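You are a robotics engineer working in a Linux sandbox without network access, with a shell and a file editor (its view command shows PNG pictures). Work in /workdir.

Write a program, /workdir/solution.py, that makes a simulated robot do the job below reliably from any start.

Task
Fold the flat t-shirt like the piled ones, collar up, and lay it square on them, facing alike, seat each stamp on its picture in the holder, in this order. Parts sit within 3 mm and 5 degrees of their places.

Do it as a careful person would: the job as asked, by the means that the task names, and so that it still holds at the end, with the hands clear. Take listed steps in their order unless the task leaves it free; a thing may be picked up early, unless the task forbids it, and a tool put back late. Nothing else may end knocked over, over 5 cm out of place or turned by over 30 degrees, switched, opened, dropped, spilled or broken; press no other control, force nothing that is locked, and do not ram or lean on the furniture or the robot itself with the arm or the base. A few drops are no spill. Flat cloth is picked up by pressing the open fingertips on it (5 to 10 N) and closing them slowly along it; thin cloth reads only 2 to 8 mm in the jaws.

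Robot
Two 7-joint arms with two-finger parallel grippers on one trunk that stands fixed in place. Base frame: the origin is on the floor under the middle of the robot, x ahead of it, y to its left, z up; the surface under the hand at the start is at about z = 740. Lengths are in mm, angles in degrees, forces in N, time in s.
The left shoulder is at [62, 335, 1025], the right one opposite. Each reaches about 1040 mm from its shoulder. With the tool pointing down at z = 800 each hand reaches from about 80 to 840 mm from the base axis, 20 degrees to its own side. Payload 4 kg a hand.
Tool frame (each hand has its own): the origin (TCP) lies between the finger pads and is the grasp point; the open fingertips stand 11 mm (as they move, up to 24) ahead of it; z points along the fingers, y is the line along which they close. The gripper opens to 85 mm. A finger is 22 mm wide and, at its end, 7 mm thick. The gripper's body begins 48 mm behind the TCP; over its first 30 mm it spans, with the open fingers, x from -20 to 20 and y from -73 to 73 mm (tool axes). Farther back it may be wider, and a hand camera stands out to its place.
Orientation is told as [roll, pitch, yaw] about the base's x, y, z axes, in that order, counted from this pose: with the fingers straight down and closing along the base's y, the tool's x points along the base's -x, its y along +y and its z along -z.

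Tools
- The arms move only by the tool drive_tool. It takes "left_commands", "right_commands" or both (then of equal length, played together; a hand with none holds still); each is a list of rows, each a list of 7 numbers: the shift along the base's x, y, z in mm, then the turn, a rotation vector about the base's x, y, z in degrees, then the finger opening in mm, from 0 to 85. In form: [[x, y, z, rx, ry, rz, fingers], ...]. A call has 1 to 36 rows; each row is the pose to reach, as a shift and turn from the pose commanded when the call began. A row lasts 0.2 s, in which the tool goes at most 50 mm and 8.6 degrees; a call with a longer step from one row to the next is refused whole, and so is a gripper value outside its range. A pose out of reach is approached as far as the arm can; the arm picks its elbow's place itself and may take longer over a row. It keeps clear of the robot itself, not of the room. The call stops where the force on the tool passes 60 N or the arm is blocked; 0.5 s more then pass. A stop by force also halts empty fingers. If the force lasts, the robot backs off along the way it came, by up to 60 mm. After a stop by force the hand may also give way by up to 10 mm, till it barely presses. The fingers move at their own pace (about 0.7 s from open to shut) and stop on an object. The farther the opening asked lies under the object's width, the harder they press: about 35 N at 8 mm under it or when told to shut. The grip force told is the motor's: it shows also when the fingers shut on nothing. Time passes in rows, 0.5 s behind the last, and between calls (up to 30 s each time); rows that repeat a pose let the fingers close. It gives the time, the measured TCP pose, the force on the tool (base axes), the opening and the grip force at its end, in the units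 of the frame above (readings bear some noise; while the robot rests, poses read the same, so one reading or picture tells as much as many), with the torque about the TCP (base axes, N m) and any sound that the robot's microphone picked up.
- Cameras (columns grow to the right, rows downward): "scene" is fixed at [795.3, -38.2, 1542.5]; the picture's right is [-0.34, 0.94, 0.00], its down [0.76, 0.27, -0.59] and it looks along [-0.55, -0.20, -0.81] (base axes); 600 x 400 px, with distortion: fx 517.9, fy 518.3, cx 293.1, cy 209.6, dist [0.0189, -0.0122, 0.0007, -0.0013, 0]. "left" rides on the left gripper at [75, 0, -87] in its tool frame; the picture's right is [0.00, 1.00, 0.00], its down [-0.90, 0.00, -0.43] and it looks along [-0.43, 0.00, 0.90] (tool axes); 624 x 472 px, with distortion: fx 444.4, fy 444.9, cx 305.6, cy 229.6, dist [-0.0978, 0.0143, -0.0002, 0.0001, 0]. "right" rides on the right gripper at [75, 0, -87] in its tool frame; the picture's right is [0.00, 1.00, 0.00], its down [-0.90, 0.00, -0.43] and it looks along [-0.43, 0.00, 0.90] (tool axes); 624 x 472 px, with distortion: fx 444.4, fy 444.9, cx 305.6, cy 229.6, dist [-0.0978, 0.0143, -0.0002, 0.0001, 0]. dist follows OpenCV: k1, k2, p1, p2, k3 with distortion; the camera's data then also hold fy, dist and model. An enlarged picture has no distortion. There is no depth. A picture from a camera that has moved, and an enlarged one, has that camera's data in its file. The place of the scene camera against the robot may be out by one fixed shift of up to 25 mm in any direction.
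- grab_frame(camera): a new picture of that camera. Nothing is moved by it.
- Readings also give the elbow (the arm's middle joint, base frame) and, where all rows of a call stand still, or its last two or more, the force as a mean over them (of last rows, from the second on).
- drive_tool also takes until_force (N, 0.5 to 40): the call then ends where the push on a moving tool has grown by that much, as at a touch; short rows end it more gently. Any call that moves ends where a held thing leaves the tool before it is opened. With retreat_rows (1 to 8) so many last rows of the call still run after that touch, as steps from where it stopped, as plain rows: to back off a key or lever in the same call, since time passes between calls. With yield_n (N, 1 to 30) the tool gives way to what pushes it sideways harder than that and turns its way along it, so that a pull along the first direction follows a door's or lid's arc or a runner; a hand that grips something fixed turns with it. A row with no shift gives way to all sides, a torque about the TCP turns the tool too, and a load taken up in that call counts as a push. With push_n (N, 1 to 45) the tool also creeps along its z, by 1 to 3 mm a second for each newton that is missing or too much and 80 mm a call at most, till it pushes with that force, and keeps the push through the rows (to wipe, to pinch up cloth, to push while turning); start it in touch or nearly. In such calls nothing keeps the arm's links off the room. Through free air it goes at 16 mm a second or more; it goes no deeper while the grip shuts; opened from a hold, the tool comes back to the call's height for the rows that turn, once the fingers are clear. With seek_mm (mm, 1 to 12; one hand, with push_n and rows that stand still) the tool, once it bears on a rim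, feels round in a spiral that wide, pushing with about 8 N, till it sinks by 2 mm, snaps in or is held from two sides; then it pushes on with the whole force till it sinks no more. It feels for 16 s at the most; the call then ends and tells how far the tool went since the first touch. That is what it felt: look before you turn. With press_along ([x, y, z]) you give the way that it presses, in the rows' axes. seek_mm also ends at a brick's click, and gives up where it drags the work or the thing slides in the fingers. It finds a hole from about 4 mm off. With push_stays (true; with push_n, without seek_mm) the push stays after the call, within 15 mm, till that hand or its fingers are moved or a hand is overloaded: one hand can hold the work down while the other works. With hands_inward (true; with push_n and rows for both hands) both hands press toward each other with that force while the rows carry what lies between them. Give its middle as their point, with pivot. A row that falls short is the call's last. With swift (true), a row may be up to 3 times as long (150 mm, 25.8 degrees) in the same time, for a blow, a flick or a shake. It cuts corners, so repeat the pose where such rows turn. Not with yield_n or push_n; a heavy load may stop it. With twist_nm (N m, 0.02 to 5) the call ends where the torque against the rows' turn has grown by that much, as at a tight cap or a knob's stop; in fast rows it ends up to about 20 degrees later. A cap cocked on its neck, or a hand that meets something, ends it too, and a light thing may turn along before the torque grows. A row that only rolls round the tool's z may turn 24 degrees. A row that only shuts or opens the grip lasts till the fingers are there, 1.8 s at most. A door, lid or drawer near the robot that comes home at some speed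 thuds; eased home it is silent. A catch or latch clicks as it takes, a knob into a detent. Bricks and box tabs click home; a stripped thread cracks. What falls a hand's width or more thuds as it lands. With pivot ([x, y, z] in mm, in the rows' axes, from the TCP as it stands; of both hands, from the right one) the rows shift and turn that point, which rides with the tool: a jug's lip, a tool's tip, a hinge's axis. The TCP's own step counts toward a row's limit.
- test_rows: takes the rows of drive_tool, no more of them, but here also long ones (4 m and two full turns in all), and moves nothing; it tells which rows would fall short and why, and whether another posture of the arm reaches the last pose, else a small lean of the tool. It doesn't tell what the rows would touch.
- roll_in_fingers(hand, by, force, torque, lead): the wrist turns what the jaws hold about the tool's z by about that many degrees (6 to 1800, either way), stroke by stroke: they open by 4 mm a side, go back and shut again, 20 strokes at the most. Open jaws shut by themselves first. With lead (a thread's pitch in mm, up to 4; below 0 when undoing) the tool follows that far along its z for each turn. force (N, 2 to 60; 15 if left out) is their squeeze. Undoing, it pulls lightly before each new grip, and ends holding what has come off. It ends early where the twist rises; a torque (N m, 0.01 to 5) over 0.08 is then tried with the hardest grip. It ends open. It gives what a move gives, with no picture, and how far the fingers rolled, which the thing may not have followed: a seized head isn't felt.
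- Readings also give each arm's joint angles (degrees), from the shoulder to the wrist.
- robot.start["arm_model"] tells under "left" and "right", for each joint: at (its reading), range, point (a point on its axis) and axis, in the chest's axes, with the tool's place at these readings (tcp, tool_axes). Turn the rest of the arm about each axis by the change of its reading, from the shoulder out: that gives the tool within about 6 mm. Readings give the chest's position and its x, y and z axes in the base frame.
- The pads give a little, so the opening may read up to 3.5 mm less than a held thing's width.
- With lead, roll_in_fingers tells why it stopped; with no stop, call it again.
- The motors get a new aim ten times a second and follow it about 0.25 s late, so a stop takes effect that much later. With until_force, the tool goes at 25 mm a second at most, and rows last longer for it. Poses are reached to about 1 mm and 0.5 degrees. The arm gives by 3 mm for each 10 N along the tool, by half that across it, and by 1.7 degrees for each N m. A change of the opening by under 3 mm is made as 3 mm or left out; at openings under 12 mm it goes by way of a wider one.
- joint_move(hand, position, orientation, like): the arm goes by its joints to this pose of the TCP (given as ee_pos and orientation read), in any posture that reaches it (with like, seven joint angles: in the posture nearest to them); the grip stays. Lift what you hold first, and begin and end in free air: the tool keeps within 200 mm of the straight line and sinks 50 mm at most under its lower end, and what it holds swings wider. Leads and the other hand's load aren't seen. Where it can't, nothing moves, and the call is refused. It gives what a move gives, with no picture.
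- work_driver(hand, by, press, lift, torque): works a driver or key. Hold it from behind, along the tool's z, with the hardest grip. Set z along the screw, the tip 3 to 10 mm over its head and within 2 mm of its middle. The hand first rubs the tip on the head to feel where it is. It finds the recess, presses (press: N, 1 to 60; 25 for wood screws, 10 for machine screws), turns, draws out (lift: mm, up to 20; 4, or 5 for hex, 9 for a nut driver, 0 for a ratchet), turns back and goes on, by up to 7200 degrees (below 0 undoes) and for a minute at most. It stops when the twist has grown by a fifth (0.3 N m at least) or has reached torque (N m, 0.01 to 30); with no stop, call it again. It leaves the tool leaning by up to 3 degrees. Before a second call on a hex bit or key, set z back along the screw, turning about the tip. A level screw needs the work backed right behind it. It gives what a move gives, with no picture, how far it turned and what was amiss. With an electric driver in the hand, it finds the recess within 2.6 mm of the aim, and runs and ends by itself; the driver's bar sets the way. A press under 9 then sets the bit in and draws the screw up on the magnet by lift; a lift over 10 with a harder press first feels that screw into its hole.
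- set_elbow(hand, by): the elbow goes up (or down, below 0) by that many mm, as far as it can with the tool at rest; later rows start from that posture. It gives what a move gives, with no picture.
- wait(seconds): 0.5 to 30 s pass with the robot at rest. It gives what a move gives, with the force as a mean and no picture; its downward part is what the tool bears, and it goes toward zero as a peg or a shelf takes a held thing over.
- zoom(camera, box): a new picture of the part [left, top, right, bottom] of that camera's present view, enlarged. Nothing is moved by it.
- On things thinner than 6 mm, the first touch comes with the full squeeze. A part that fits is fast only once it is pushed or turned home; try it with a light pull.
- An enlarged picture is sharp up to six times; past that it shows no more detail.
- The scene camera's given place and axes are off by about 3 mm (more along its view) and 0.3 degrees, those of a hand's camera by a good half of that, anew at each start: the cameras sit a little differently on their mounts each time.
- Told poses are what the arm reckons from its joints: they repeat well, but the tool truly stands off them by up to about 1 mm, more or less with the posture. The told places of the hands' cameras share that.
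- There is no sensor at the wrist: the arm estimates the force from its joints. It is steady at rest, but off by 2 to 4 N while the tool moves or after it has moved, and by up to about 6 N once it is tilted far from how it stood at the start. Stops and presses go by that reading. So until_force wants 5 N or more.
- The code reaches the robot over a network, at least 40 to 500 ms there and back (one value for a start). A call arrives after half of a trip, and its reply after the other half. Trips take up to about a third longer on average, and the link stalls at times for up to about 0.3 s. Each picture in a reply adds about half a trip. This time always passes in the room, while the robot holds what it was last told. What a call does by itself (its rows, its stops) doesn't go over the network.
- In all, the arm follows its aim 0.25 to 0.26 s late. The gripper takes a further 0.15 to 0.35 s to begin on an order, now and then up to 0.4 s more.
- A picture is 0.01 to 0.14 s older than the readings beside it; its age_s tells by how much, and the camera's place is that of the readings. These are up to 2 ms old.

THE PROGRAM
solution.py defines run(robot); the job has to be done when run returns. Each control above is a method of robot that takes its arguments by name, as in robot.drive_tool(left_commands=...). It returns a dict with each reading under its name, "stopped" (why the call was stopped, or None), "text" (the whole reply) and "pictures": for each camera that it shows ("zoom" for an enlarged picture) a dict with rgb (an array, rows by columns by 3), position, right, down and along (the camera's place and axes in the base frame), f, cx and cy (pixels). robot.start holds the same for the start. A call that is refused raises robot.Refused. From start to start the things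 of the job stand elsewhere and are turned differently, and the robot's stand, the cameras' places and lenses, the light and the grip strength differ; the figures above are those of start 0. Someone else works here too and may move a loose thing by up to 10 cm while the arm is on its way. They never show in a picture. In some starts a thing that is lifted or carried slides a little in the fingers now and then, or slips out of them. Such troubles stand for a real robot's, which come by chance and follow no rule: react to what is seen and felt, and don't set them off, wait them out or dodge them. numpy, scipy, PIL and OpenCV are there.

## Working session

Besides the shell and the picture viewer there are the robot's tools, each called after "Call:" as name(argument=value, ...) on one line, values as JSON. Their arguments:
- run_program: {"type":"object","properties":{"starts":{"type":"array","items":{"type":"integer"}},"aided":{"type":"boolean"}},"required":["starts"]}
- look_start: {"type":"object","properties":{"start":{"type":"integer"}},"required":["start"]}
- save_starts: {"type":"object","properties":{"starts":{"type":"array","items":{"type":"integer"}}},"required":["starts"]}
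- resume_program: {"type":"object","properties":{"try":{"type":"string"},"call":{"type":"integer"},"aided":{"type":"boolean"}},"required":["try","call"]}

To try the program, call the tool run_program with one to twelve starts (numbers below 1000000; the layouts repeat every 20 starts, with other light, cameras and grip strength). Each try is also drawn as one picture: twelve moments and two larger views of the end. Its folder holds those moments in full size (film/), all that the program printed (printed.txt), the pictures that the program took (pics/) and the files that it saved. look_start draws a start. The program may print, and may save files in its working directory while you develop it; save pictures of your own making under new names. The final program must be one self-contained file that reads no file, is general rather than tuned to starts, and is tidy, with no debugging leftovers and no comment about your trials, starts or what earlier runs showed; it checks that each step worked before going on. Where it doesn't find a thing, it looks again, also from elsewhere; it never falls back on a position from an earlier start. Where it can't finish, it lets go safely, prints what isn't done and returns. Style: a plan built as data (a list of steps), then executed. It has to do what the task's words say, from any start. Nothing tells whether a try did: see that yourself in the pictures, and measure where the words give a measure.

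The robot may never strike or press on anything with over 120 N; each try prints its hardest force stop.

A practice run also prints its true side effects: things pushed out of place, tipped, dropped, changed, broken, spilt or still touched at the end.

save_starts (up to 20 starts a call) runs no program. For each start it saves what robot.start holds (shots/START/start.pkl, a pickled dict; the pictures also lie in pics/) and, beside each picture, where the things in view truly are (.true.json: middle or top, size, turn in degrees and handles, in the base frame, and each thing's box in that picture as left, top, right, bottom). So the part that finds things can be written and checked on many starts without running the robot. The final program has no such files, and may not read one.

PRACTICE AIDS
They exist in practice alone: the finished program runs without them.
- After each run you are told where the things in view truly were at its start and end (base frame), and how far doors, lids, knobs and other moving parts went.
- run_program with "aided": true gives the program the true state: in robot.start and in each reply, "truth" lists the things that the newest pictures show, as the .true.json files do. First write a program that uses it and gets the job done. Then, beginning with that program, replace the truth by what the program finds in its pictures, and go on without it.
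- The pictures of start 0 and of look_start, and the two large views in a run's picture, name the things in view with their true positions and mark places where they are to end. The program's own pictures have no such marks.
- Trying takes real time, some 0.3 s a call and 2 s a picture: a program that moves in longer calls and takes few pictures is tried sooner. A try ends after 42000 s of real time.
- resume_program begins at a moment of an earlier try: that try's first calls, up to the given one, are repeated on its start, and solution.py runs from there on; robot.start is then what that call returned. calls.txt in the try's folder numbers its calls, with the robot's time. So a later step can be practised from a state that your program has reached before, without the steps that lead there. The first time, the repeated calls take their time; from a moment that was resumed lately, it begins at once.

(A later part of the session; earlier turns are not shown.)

Call:
run_program(starts=[297,298,299,300,301,302,303,304,305,306,307,308])

```text
start 297: the program ran to its end; ended at 267 s after 134 calls; force stops 0; side effects: none; picture: runs/042_start297/film.png
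truly, at the start (base frame, mm): stamped yellow t-shirt middle [539.0, 114.0, 742.0], its own corners (two of the hem, then the upper outer ends) [[306.0, 279.0, 742.0], [309.0, -54.0, 742.0], [656.0, -137.0, 743.0], [652.0, 367.0, 743.0]], the middle of its top edge [742.0, 115.0, 742.0], 100% lying open; wooden coffee stamp middle [343.0, -136.0, 749.0], turned -94.0 degrees; wooden cup stamp middle [422.0, -149.0, 749.0], turned -99.0 degrees; wooden steam stamp middle [521.0, -195.0, 749.0], turned -83.0 degrees; folded yellow t-shirt middle [465.0, -352.0, 771.0], turned -91.0 degrees; folded yellow t-shirt middle [475.0, -350.0, 750.0], turned -94.0 degrees; blue stamp holder middle [660.0, -350.0, 747.0], turned -90.0 degrees; brown ink cube middle [770.0, -400.0, 749.0], turned -90.0 degrees
truly, at the end (base frame, mm): stamped yellow t-shirt middle [461.0, -353.0, 795.0], its own corners (two of the hem, then the upper outer ends) [[565.0, -328.0, 787.0], [560.0, -399.0, 790.0], [501.0, -302.0, 794.0], [496.0, -400.0, 796.0]], the middle of its top edge [570.0, -365.0, 783.0], 25% lying open; wooden coffee stamp middle [659.0, -351.0, 757.0], turned -90.0 degrees; wooden cup stamp middle [660.0, -413.0, 757.0], turned -89.0 degrees; wooden steam stamp middle [660.0, -289.0, 757.0], turned -90.0 degrees; folded yellow t-shirt middle [465.0, -352.0, 771.0], turned -91.0 degrees; folded yellow t-shirt middle [475.0, -350.0, 750.0], turned -94.0 degrees; blue stamp holder middle [659.0, -350.0, 747.0], turned -90.0 degrees
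done: find the pile and the shirt
done: fold the shirt's left side under
done: fold the shirt's right side under
done: fold the shirt in half onto the pile
laid shirt: edges within 9 mm and size within 9 mm of the pile's, collar 1 mm off its middle
done: check the shirt on the pile
done: take the left hand aside
done: read the pictures in the holder
done: find the stamps
done: seat the stamp of the right pocket
done: seat the stamp of the middle pocket
done: seat the stamp of the left pocket
done: check the stamps in the holder
done: take the hands clear

start 298: the program ran to its end; ended at 269 s after 145 calls; force stops 0; side effects: none; picture: runs/042_start298/film.png
truly, at the start (base frame, mm): stamped yellow t-shirt middle [493.0, 132.0, 742.0], its own corners (two of the hem, then the upper outer ends) [[257.0, 292.0, 742.0], [266.0, -41.0, 742.0], [615.0, -117.0, 743.0], [601.0, 388.0, 743.0]], the middle of its top edge [696.0, 138.0, 742.0], 100% lying open; wooden coffee stamp middle [252.0, -192.0, 749.0], turned -86.0 degrees; wooden cup stamp middle [333.0, -161.0, 749.0], turned -97.0 degrees; wooden steam stamp middle [419.0, -169.0, 749.0], turned -104.0 degrees; blue stamp holder middle [560.0, -350.0, 747.0], turned -90.0 degrees; folded yellow t-shirt middle [353.0, -362.0, 771.0], turned -90.0 degrees; folded yellow t-shirt middle [363.0, -358.0, 750.0], turned -92.0 degrees; brown ink cube middle [670.0, -400.0, 749.0], turned -90.0 degrees
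truly, at the end (base frame, mm): stamped yellow t-shirt middle [349.0, -366.0, 797.0], its own corners (two of the hem, then the upper outer ends) [[455.0, -300.0, 794.0], [445.0, -378.0, 793.0], [378.0, -316.0, 799.0], [397.0, -398.0, 801.0]], the middle of its top edge [459.0, -368.0, 787.0], 25% lying open; wooden coffee stamp middle [560.0, -351.0, 757.0], turned -90.0 degrees; wooden cup stamp middle [560.0, -412.0, 757.0], turned -90.0 degrees; wooden steam stamp middle [560.0, -288.0, 757.0], turned -90.0 degrees; folded yellow t-shirt middle [353.0, -362.0, 771.0], turned -90.0 degrees; folded yellow t-shirt middle [363.0, -358.0, 750.0], turned -92.0 degrees; blue stamp holder middle [560.0, -350.0, 747.0], turned -90.0 degrees; brown ink cube middle [670.0, -400.0, 749.0], turned -90.0 degrees
done: find the pile and the shirt
done: fold the shirt's left side under
done: fold the shirt's right side under
done: fold the shirt in half onto the pile
laid shirt: edges within 10 mm and size within 9 mm of the pile's, collar 3 mm off its middle
done: check the shirt on the pile
done: take the left hand aside
done: read the pictures in the holder
done: find the stamps
done: seat the stamp of the right pocket
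done: seat the stamp of the middle pocket
done: seat the stamp of the left pocket
done: check the stamps in the holder
done: take the hands clear

start 299: the program ran to its end; ended at 291 s after 166 calls; force stops 0; side effects: none; picture: runs/042_start299/film.png
truly, at the start (base frame, mm): stamped yellow t-shirt middle [471.0, 115.0, 742.0], its own corners (two of the hem, then the upper outer ends) [[244.0, 288.0, 742.0], [235.0, -45.0, 742.0], [578.0, -140.0, 743.0], [593.0, 364.0, 743.0]], the middle of its top edge [674.0, 109.0, 742.0], 100% lying open; wooden coffee stamp middle [253.0, -174.0, 749.0], turned -66.0 degrees; wooden cup stamp middle [338.0, -180.0, 749.0], turned -101.0 degrees; wooden steam stamp middle [414.0, -152.0, 749.0], turned -85.0 degrees; folded yellow t-shirt middle [363.0, -350.0, 771.0], turned -93.0 degrees; blue stamp holder middle [560.0, -350.0, 747.0], turned -90.0 degrees; folded yellow t-shirt middle [373.0, -350.0, 750.0], turned -95.0 degrees; brown ink cube middle [670.0, -400.0, 749.0], turned -90.0 degrees
truly, at the end (base frame, mm): stamped yellow t-shirt middle [359.0, -352.0, 794.0], its own corners (two of the hem, then the upper outer ends) [[469.0, -334.0, 789.0], [463.0, -376.0, 794.0], [403.0, -285.0, 794.0], [411.0, -392.0, 791.0]], the middle of its top edge [466.0, -368.0, 795.0], 25% lying open; wooden coffee stamp middle [561.0, -350.0, 757.0], turned -90.0 degrees; wooden cup stamp middle [561.0, -412.0, 757.0], turned -90.0 degrees; wooden steam stamp middle [561.0, -289.0, 757.0], turned -90.0 degrees; folded yellow t-shirt middle [363.0, -350.0, 771.0], turned -93.0 degrees; folded yellow t-shirt middle [373.0, -350.0, 750.0], turned -95.0 degrees; blue stamp holder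 middle [560.0, -350.0, 747.0], turned -90.0 degrees; brown ink cube middle [670.0, -400.0, 749.0], turned -90.0 degrees
done: find the pile and the shirt
done: fold the shirt's left side under
done: fold the shirt's right side under
done: fold the shirt in half onto the pile
laid shirt: edges within 9 mm and size within 12 mm of the pile's, collar 8 mm off its middle
done: check the shirt on the pile
done: take the left hand aside
done: read the pictures in the holder
done: find the stamps
done: seat the stamp of the right pocket
trying again: the fingers missed the stamp
done: seat the stamp of the middle pocket
done: seat the stamp of the left pocket
done: check the stamps in the holder
done: take the hands clear

start 300: the program ran to its end; ended at 311 s after 134 calls; force stops 0; side effects: none; picture: runs/042_start300/film.png
truly, at the start (base frame, mm): stamped yellow t-shirt middle [465.0, 134.0, 742.0], its own corners (two of the hem, then the upper outer ends) [[227.0, 291.0, 742.0], [240.0, -41.0, 742.0], [590.0, -113.0, 743.0], [570.0, 391.0, 743.0]], the middle of its top edge [668.0, 142.0, 742.0], 100% lying open; wooden coffee stamp middle [284.0, -156.0, 749.0], turned -69.0 degrees; wooden cup stamp middle [356.0, -164.0, 749.0], turned -75.0 degrees; wooden steam stamp middle [457.0, -136.0, 749.0], turned -107.0 degrees; folded yellow t-shirt middle [352.0, -352.0, 771.0], turned -93.0 degrees; folded yellow t-shirt middle [362.0, -353.0, 750.0], turned -96.0 degrees; blue stamp holder middle [560.0, -350.0, 747.0], turned -90.0 degrees; brown ink cube middle [670.0, -400.0, 749.0], turned -90.0 degrees
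truly, at the end (base frame, mm): stamped yellow t-shirt middle [348.0, -352.0, 797.0], its own corners (two of the hem, then the upper outer ends) [[461.0, -321.0, 790.0], [460.0, -378.0, 792.0], [374.0, -304.0, 799.0], [373.0, -397.0, 790.0]], the middle of its top edge [457.0, -361.0, 795.0], 24% lying open; wooden coffee stamp middle [559.0, -351.0, 757.0], turned -90.0 degrees; wooden cup stamp middle [560.0, -412.0, 757.0], turned -89.0 degrees; wooden steam stamp middle [560.0, -288.0, 757.0], turned -90.0 degrees; folded yellow t-shirt middle [352.0, -352.0, 771.0], turned -94.0 degrees; folded yellow t-shirt middle [362.0, -353.0, 750.0], turned -96.0 degrees; blue stamp holder middle [560.0, -350.0, 747.0], turned -90.0 degrees; brown ink cube middle [670.0, -400.0, 749.0], turned -90.0 degrees
done: find the pile and the shirt
done: fold the shirt's left side under
done: fold the shirt's right side under
done: fold the shirt in half onto the pile
laid shirt: edges within 7 mm and size within 4 mm of the pile's, collar 4 mm off its middle
done: check the shirt on the pile
done: take the left hand aside
done: read the pictures in the holder
done: find the stamps
done: seat the stamp of the right pocket
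done: seat the stamp of the middle pocket
done: seat the stamp of the left pocket
done: check the stamps in the holder
done: take the hands clear

start 301: the program ran to its end; ended at 246 s after 143 calls; force stops 0; side effects: none; picture: runs/042_start301/film.png
truly, at the start (base frame, mm): stamped yellow t-shirt middle [474.0, 112.0, 742.0], its own corners (two of the hem, then the upper outer ends) [[244.0, 281.0, 742.0], [241.0, -52.0, 742.0], [587.0, -141.0, 743.0], [591.0, 363.0, 743.0]], the middle of its top edge [677.0, 110.0, 742.0], 100% lying open; wooden coffee stamp middle [253.0, -170.0, 749.0], turned -78.0 degrees; wooden cup stamp middle [351.0, -132.0, 749.0], turned -97.0 degrees; wooden steam stamp middle [457.0, -132.0, 749.0], turned -97.0 degrees; folded yellow t-shirt middle [344.0, -342.0, 771.0], turned -89.0 degrees; folded yellow t-shirt middle [354.0, -338.0, 750.0], turned -92.0 degrees; blue stamp holder middle [560.0, -350.0, 747.0], turned -90.0 degrees; brown ink cube middle [670.0, -400.0, 749.0], turned -90.0 degrees
truly, at the end (base frame, mm): stamped yellow t-shirt middle [341.0, -334.0, 794.0], its own corners (two of the hem, then the upper outer ends) [[444.0, -306.0, 792.0], [446.0, -349.0, 791.0], [370.0, -276.0, 795.0], [366.0, -386.0, 791.0]], the middle of its top edge [453.0, -334.0, 791.0], 25% lying open; wooden coffee stamp middle [560.0, -350.0, 757.0], turned -90.0 degrees; wooden cup stamp middle [560.0, -412.0, 757.0], turned -90.0 degrees; wooden steam stamp middle [560.0, -287.0, 757.0], turned -90.0 degrees; folded yellow t-shirt middle [344.0, -342.0, 771.0], turned -89.0 degrees; folded yellow t-shirt middle [354.0, -338.0, 750.0], turned -92.0 degrees; blue stamp holder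 middle [560.0, -350.0, 747.0], turned -90.0 degrees; brown ink cube middle [670.0, -400.0, 749.0], turned -90.0 degrees
done: find the pile and the shirt
done: fold the shirt's left side under
done: fold the shirt's right side under
done: fold the shirt in half onto the pile
laid shirt: edges within 9 mm and size within 5 mm of the pile's, collar 2 mm off its middle
done: check the shirt on the pile
done: take the left hand aside
done: read the pictures in the holder
done: find the stamps
done: seat the stamp of the right pocket
done: seat the stamp of the middle pocket
done: seat the stamp of the left pocket
done: check the stamps in the holder
done: take the hands clear

start 302: the program ran to its end; ended at 312 s after 145 calls; force stops 0; side effects: none; picture: runs/042_start302/film.png
truly, at the start (base frame, mm): stamped yellow t-shirt middle [481.0, 70.0, 742.0], its own corners (two of the hem, then the upper outer ends) [[249.0, 237.0, 742.0], [250.0, -96.0, 742.0], [596.0, -182.0, 743.0], [596.0, 323.0, 743.0]], the middle of its top edge [684.0, 70.0, 742.0], 100% lying open; wooden coffee stamp middle [276.0, -163.0, 749.0], turned -91.0 degrees; wooden cup stamp middle [361.0, -182.0, 749.0], turned -90.0 degrees; wooden steam stamp middle [466.0, -166.0, 749.0], turned -100.0 degrees; folded yellow t-shirt middle [359.0, -340.0, 771.0], turned -97.0 degrees; folded yellow t-shirt middle [369.0, -344.0, 750.0], turned -100.0 degrees; blue stamp holder middle [560.0, -350.0, 747.0], turned -90.0 degrees; brown ink cube middle [670.0, -400.0, 749.0], turned -90.0 degrees
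truly, at the end (base frame, mm): stamped yellow t-shirt middle [355.0, -340.0, 796.0], its own corners (two of the hem, then the upper outer ends) [[456.0, -298.0, 783.0], [462.0, -390.0, 787.0], [389.0, -298.0, 799.0], [386.0, -398.0, 792.0]], the middle of its top edge [467.0, -350.0, 784.0], 25% lying open; wooden coffee stamp middle [561.0, -350.0, 757.0], turned -90.0 degrees; wooden cup stamp middle [560.0, -412.0, 757.0], turned -90.0 degrees; wooden steam stamp middle [560.0, -288.0, 757.0], turned -91.0 degrees; folded yellow t-shirt middle [359.0, -340.0, 771.0], turned -97.0 degrees; folded yellow t-shirt middle [369.0, -344.0, 750.0], turned -100.0 degrees; blue stamp holder middle [560.0, -350.0, 747.0], turned -90.0 degrees; brown ink cube middle [670.0, -400.0, 749.0], turned -90.0 degrees
done: find the pile and the shirt
done: fold the shirt's left side under
done: fold the shirt's right side under
done: fold the shirt in half onto the pile
laid shirt: edges within 13 mm and size within 14 mm of the pile's, collar 2 mm off its middle
done: check the shirt on the pile
done: take the left hand aside
done: read the pictures in the holder
done: find the stamps
done: seat the stamp of the right pocket
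done: seat the stamp of the middle pocket
done: seat the stamp of the left pocket
done: check the stamps in the holder
done: take the hands clear

start 303: the program ran to its end; ended at 270 s after 153 calls; force stops 0; side effects: none; picture: runs/042_start303/film.png
truly, at the start (base frame, mm): stamped yellow t-shirt middle [618.0, 115.0, 742.0], its own corners (two of the hem, then the upper outer ends) [[382.0, 276.0, 742.0], [391.0, -57.0, 742.0], [739.0, -134.0, 742.0], [726.0, 371.0, 743.0]], the middle of its top edge [821.0, 121.0, 742.0], 100% lying open; wooden coffee stamp middle [372.0, -184.0, 749.0], turned -123.0 degrees; wooden cup stamp middle [460.0, -173.0, 749.0], turned -106.0 degrees; wooden steam stamp middle [550.0, -175.0, 749.0], turned -62.0 degrees; folded yellow t-shirt middle [465.0, -355.0, 771.0], turned -89.0 degrees; folded yellow t-shirt middle [475.0, -350.0, 750.0], turned -91.0 degrees; blue stamp holder middle [660.0, -350.0, 747.0], turned -90.0 degrees; brown ink cube middle [770.0, -400.0, 749.0], turned -90.0 degrees
truly, at the end (base frame, mm): stamped yellow t-shirt middle [465.0, -354.0, 798.0], its own corners (two of the hem, then the upper outer ends) [[573.0, -318.0, 788.0], [562.0, -375.0, 789.0], [522.0, -302.0, 807.0], [515.0, -375.0, 791.0]], the middle of its top edge [575.0, -351.0, 783.0], 25% lying open; wooden coffee stamp middle [661.0, -350.0, 757.0], turned -91.0 degrees; wooden cup stamp middle [660.0, -411.0, 757.0], turned -90.0 degrees; wooden steam stamp middle [660.0, -287.0, 757.0], turned -90.0 degrees; folded yellow t-shirt middle [465.0, -355.0, 771.0], turned -89.0 degrees; folded yellow t-shirt middle [475.0, -350.0, 750.0], turned -91.0 degrees; blue stamp holder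 middle [660.0, -349.0, 747.0], turned -90.0 degrees
done: find the pile and the shirt
done: fold the shirt's left side under
done: fold the shirt's right side under
done: fold the shirt in half onto the pile
laid shirt: edges within 10 mm and size within 6 mm of the pile's, collar 8 mm off its middle
done: check the shirt on the pile
done: take the left hand aside
done: read the pictures in the holder
done: find the stamps
done: seat the stamp of the right pocket
trying again: a move ended early: stopped in row 14 (right hand): the held thing left the tool; the commanded pose is now the measured one
done: seat the stamp of the middle pocket
done: seat the stamp of the left pocket
done: check the stamps in the holder
done: take the hands clear

start 304: the program ran to its end; ended at 233 s after 136 calls; force stops 0; side effects: none; picture: runs/042_start304/film.png
truly, at the start (base frame, mm): stamped yellow t-shirt middle [490.0, 140.0, 742.0], its own corners (two of the hem, then the upper outer ends) [[258.0, 306.0, 742.0], [259.0, -27.0, 742.0], [606.0, -112.0, 743.0], [604.0, 393.0, 743.0]], the middle of its top edge [693.0, 141.0, 742.0], 100% lying open; wooden coffee stamp middle [259.0, -128.0, 749.0], turned -92.0 degrees; wooden cup stamp middle [373.0, -185.0, 749.0], turned -91.0 degrees; wooden steam stamp middle [453.0, -160.0, 749.0], turned -83.0 degrees; folded yellow t-shirt middle [359.0, -355.0, 771.0], turned -84.0 degrees; blue stamp holder middle [560.0, -350.0, 747.0], turned -90.0 degrees; folded yellow t-shirt middle [371.0, -347.0, 750.0], turned -87.0 degrees; brown ink cube middle [670.0, -400.0, 749.0], turned -90.0 degrees
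truly, at the end (base frame, mm): stamped yellow t-shirt middle [354.0, -360.0, 795.0], its own corners (two of the hem, then the upper outer ends) [[456.0, -313.0, 789.0], [463.0, -372.0, 790.0], [381.0, -309.0, 794.0], [385.0, -417.0, 791.0]], the middle of its top edge [464.0, -355.0, 790.0], 25% lying open; wooden coffee stamp middle [561.0, -350.0, 757.0], turned -90.0 degrees; wooden cup stamp middle [561.0, -413.0, 757.0], turned -90.0 degrees; wooden steam stamp middle [560.0, -288.0, 757.0], turned -90.0 degrees; folded yellow t-shirt middle [359.0, -355.0, 771.0], turned -84.0 degrees; folded yellow t-shirt middle [371.0, -347.0, 750.0], turned -87.0 degrees; blue stamp holder middle [561.0, -350.0, 747.0], turned -90.0 degrees; brown ink cube middle [670.0, -400.0, 749.0], turned -90.0 degrees
done: find the pile and the shirt
done: fold the shirt's left side under
done: fold the shirt's right side under
done: fold the shirt in half onto the pile
laid shirt: edges within 4 mm and size within 6 mm of the pile's, collar 4 mm off its middle
done: check the shirt on the pile
done: take the left hand aside
done: read the pictures in the holder
done: find the stamps
done: seat the stamp of the right pocket
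done: seat the stamp of the middle pocket
done: seat the stamp of the left pocket
done: check the stamps in the holder
done: take the hands clear

start 305: the program ran to its end; ended at 250 s after 145 calls; force stops 0; side effects: none; picture: runs/042_start305/film.png
truly, at the start (base frame, mm): stamped yellow t-shirt middle [481.0, 70.0, 742.0], its own corners (two of the hem, then the upper outer ends) [[250.0, 237.0, 742.0], [250.0, -96.0, 742.0], [596.0, -182.0, 743.0], [596.0, 322.0, 743.0]], the middle of its top edge [684.0, 70.0, 742.0], 100% lying open; wooden coffee stamp middle [275.0, -162.0, 749.0], turned -122.0 degrees; wooden cup stamp middle [366.0, -188.0, 749.0], turned -78.0 degrees; wooden steam stamp middle [437.0, -157.0, 749.0], turned -69.0 degrees; blue stamp holder middle [560.0, -350.0, 747.0], turned -90.0 degrees; brown ink cube middle [670.0, -400.0, 749.0], turned -90.0 degrees; folded yellow t-shirt middle [346.0, -345.0, 771.0], turned -92.0 degrees; folded yellow t-shirt middle [356.0, -344.0, 750.0], turned -95.0 degrees
truly, at the end (base frame, mm): stamped yellow t-shirt middle [342.0, -349.0, 796.0], its own corners (two of the hem, then the upper outer ends) [[442.0, -309.0, 790.0], [416.0, -368.0, 799.0], [415.0, -330.0, 794.0], [381.0, -391.0, 796.0]], the middle of its top edge [456.0, -346.0, 783.0], 27% lying open; wooden coffee stamp middle [561.0, -351.0, 757.0], turned -90.0 degrees; wooden cup stamp middle [560.0, -411.0, 757.0], turned -89.0 degrees; wooden steam stamp middle [561.0, -288.0, 757.0], turned -90.0 degrees; folded yellow t-shirt middle [346.0, -345.0, 771.0], turned -92.0 degrees; folded yellow t-shirt middle [356.0, -344.0, 750.0], turned -95.0 degrees; blue stamp holder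 middle [560.0, -350.0, 747.0], turned -90.0 degrees; brown ink cube middle [670.0, -400.0, 749.0], turned -90.0 degrees
done: find the pile and the shirt
done: fold the shirt's left side under
done: fold the shirt's right side under
done: fold the shirt in half onto the pile
laid shirt: edges within 12 mm and size within 17 mm of the pile's, collar 9 mm off its middle
done: check the shirt on the pile
done: take the left hand aside
done: read the pictures in the holder
done: find the stamps
done: seat the stamp of the right pocket
done: seat the stamp of the middle pocket
done: seat the stamp of the left pocket
done: check the stamps in the holder
done: take the hands clear

start 306: the program ran to its end; ended at 287 s after 136 calls; force stops 0; side effects: none; picture: runs/042_start306/film.png
truly, at the start (base frame, mm): stamped yellow t-shirt middle [591.0, 140.0, 742.0], its own corners (two of the hem, then the upper outer ends) [[370.0, 320.0, 742.0], [350.0, -13.0, 742.0], [691.0, -119.0, 743.0], [720.0, 385.0, 743.0]], the middle of its top edge [794.0, 128.0, 742.0], 100% lying open; wooden coffee stamp middle [366.0, -187.0, 749.0], turned -71.0 degrees; wooden cup stamp middle [435.0, -152.0, 749.0], turned -93.0 degrees; wooden steam stamp middle [546.0, -167.0, 749.0], turned -73.0 degrees; folded yellow t-shirt middle [457.0, -348.0, 771.0], turned -89.0 degrees; folded yellow t-shirt middle [467.0, -344.0, 750.0], turned -92.0 degrees; blue stamp holder middle [660.0, -350.0, 747.0], turned -90.0 degrees
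truly, at the end (base frame, mm): stamped yellow t-shirt middle [454.0, -347.0, 797.0], its own corners (two of the hem, then the upper outer ends) [[556.0, -319.0, 791.0], [553.0, -360.0, 793.0], [507.0, -285.0, 799.0], [496.0, -393.0, 797.0]], the middle of its top edge [563.0, -343.0, 789.0], 25% lying open; wooden coffee stamp middle [660.0, -350.0, 757.0], turned -90.0 degrees; wooden cup stamp middle [660.0, -413.0, 757.0], turned -90.0 degrees; wooden steam stamp middle [660.0, -289.0, 757.0], turned -90.0 degrees; folded yellow t-shirt middle [457.0, -348.0, 771.0], turned -89.0 degrees; folded yellow t-shirt middle [467.0, -344.0, 750.0], turned -92.0 degrees; blue stamp holder middle [660.0, -350.0, 747.0], turned -90.0 degrees
done: find the pile and the shirt
done: fold the shirt's left side under
done: fold the shirt's right side under
done: fold the shirt in half onto the pile
laid shirt: edges within 7 mm and size within 8 mm of the pile's, collar 2 mm off its middle
done: check the shirt on the pile
done: take the left hand aside
done: read the pictures in the holder
done: find the stamps
done: seat the stamp of the right pocket
done: seat the stamp of the middle pocket
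done: seat the stamp of the left pocket
done: check the stamps in the holder
done: take the hands clear

start 307: the program ran to its end; ended at 309 s after 149 calls; force stops 0; side effects: none; picture: runs/042_start307/film.png
truly, at the start (base frame, mm): stamped yellow t-shirt middle [516.0, 130.0, 742.0], its own corners (two of the hem, then the upper outer ends) [[276.0, 283.0, 742.0], [294.0, -49.0, 742.0], [644.0, -116.0, 743.0], [617.0, 388.0, 743.0]], the middle of its top edge [719.0, 141.0, 742.0], 100% lying open; wooden coffee stamp middle [324.0, -187.0, 749.0], turned -81.0 degrees; wooden cup stamp middle [393.0, -164.0, 749.0], turned -81.0 degrees; wooden steam stamp middle [477.0, -127.0, 749.0], turned -92.0 degrees; folded yellow t-shirt middle [390.0, -349.0, 771.0], turned -88.0 degrees; folded yellow t-shirt middle [400.0, -344.0, 750.0], turned -91.0 degrees; blue stamp holder middle [610.0, -350.0, 747.0], turned -90.0 degrees; brown ink cube middle [720.0, -400.0, 749.0], turned -90.0 degrees
truly, at the end (base frame, mm): stamped yellow t-shirt middle [380.0, -349.0, 795.0], its own corners (two of the hem, then the upper outer ends) [[487.0, -327.0, 791.0], [483.0, -356.0, 794.0], [412.0, -289.0, 794.0], [424.0, -386.0, 792.0]], the middle of its top edge [491.0, -350.0, 794.0], 24% lying open; wooden coffee stamp middle [610.0, -350.0, 757.0], turned -90.0 degrees; wooden cup stamp middle [611.0, -413.0, 757.0], turned -90.0 degrees; wooden steam stamp middle [610.0, -288.0, 757.0], turned -90.0 degrees; folded yellow t-shirt middle [390.0, -349.0, 771.0], turned -88.0 degrees; folded yellow t-shirt middle [400.0, -344.0, 750.0], turned -91.0 degrees; blue stamp holder middle [610.0, -350.0, 747.0], turned -90.0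 degrees; brown ink cube middle [720.0, -400.0, 749.0], turned -90.0 degrees
done: find the pile and the shirt
done: fold the shirt's left side under
done: fold the shirt's right side under
done: fold the shirt in half onto the pile
laid shirt: edges within 3 mm and size within 3 mm of the pile's, collar 3 mm off its middle
done: check the shirt on the pile
done: take the left hand aside
done: read the pictures in the holder
done: find the stamps
trying again: the fingers missed the stamp
done: seat the stamp of the right pocket
done: seat the stamp of the middle pocket
done: seat the stamp of the left pocket
done: check the stamps in the holder
done: take the hands clear

start 308: the program ran to its end; ended at 265 s after 158 calls; force stops 0; side effects: none; picture: runs/042_start308/film.png
truly, at the start (base frame, mm): stamped yellow t-shirt middle [481.0, 70.0, 742.0], its own corners (two of the hem, then the upper outer ends) [[250.0, 237.0, 742.0], [250.0, -96.0, 742.0], [596.0, -182.0, 743.0], [596.0, 322.0, 743.0]], the middle of its top edge [684.0, 70.0, 742.0], 100% lying open; wooden coffee stamp middle [246.0, -189.0, 749.0], turned -91.0 degrees; wooden cup stamp middle [349.0, -174.0, 749.0], turned -61.0 degrees; wooden steam stamp middle [450.0, -151.0, 749.0], turned -95.0 degrees; blue stamp holder middle [560.0, -350.0, 747.0], turned -90.0 degrees; folded yellow t-shirt middle [358.0, -347.0, 771.0], turned -94.0 degrees; folded yellow t-shirt middle [368.0, -348.0, 750.0], turned -97.0 degrees; brown ink cube middle [670.0, -400.0, 749.0], turned -90.0 degrees
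truly, at the end (base frame, mm): stamped yellow t-shirt middle [353.0, -347.0, 796.0], its own corners (two of the hem, then the upper outer ends) [[462.0, -337.0, 786.0], [447.0, -390.0, 790.0], [383.0, -299.0, 794.0], [391.0, -394.0, 799.0]], the middle of its top edge [463.0, -345.0, 788.0], 24% lying open; wooden coffee stamp middle [560.0, -350.0, 757.0], turned -90.0 degrees; wooden cup stamp middle [560.0, -413.0, 757.0], turned -90.0 degrees; wooden steam stamp middle [560.0, -287.0, 757.0], turned -90.0 degrees; folded yellow t-shirt middle [358.0, -347.0, 771.0], turned -94.0 degrees; folded yellow t-shirt middle [368.0, -348.0, 750.0], turned -97.0 degrees; blue stamp holder middle [560.0, -350.0, 747.0], turned -90.0 degrees; brown ink cube middle [670.0, -400.0, 749.0], turned -90.0 degrees
done: find the pile and the shirt
done: fold the shirt's left side under
done: fold the shirt's right side under
done: fold the shirt in half onto the pile
laid shirt: edges within 4 mm and size within 2 mm of the pile's, collar 8 mm off its middle
done: check the shirt on the pile
done: take the left hand aside
done: read the pictures in the holder
done: find the stamps
trying again: the fingers missed the stamp
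done: seat the stamp of the right pocket
done: seat the stamp of the middle pocket
done: seat the stamp of the left pocket
done: check the stamps in the holder
done: take the hands clear
```

```bash
cd /workdir && python3 dev/ev3.py 042; cmp solution.py runs/042_start297/solution.py && echo same
```

```text
297   L1 84 | L  83 R  71 W 155 | flare  23  14 | max 192 min 163 len 229 | v  91 -101 u  0  5 | col  -1 ang -3.7
298   L1 96 | L  88 R  80 W 169 | flare  12  15 | max 191 min 168 len 236 | v  95  -96 u -1 10 | col  -3 ang  0.8
299   L1 87 | L  88 R  70 W 157 | flare  22  17 | max 195 min 162 len 225 | v  94 -101 u  1  1 | col  -8 ang -2.7
300   L1 83 | L  78 R  81 W 160 | flare  19   9 | max 182 min 164 len 229 | v  94  -88 u  1  7 | col  -4 ang  0.7
301   L1 86 | L  88 R  77 W 165 | flare   8  13 | max 184 min 163 len 234 | v  99  -85 u  2  9 | col  -2 ang  2.0
302   L1 85 | L  81 R  83 W 163 | flare   6  13 | max 182 min 167 len 241 | v  91  -91 u -2 13 | col   2 ang  0.2
303   L1 86 | L  71 R  86 W 157 | flare  13  10 | max 182 min 160 len 231 | v  87  -95 u  3 10 | col   8 ang -3.5
304   L1 84 | L  77 R  82 W 159 | flare  20   7 | max 184 min 161 len 232 | v  89  -95 u -4  3 | col  -4 ang -1.9
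305   L1 87 | L  77 R  91 W 169 | flare  11  19 | max 197 min 163 len 242 | v  94 -103 u -11  7 | col   9 ang -1.3
306   L1 84 | L  80 R  75 W 156 | flare  16  17 | max 191 min 159 len 237 | v  98  -93 u -3  7 | col   2 ang -1.6
307   L1 83 | L  78 R  75 W 153 | flare  15  10 | max 182 min 158 len 229 | v  92  -90 u -4  0 | col  -3 ang -0.6
308   L1 80 | L  72 R  86 W 158 | flare  18  20 | max 186 min 160 len 230 | v  96  -90 u -1  3 | col   8 ang  0.2
042 mean [ 85.5  80.2  79.8 160.   15.4  13.6 187.2 162.3 232.9  93.3 -93.9  -1.4   6.2   0.3  -0.9]
042 sd   [3.6 5.4 6.2 5.  5.2 4.  5.5 2.9 5.1 3.4 5.4 3.7 3.7 5.3 1.7]
same
```

View /workdir/dev/m.jpg

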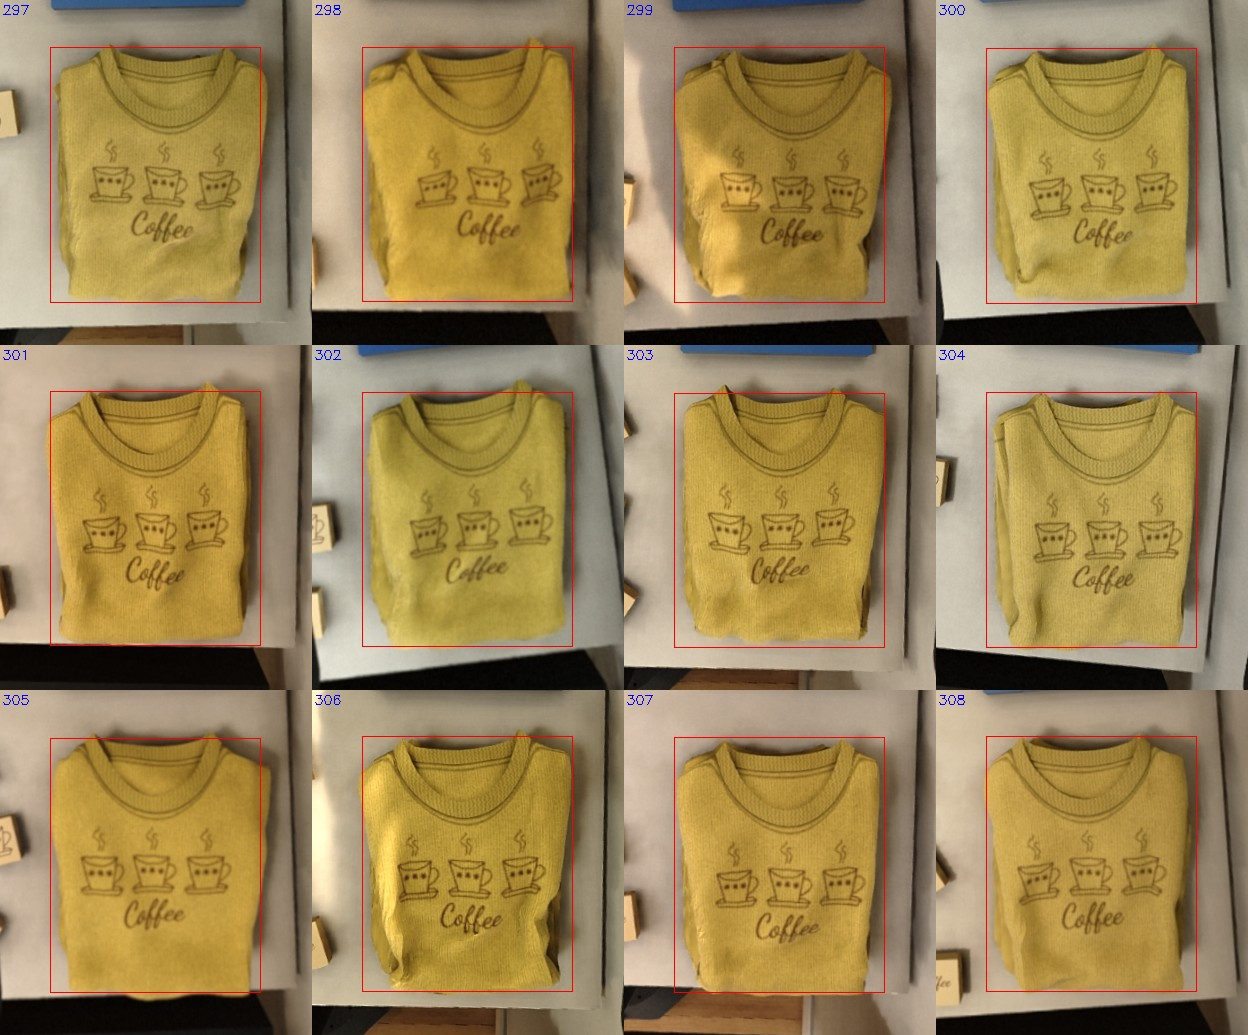

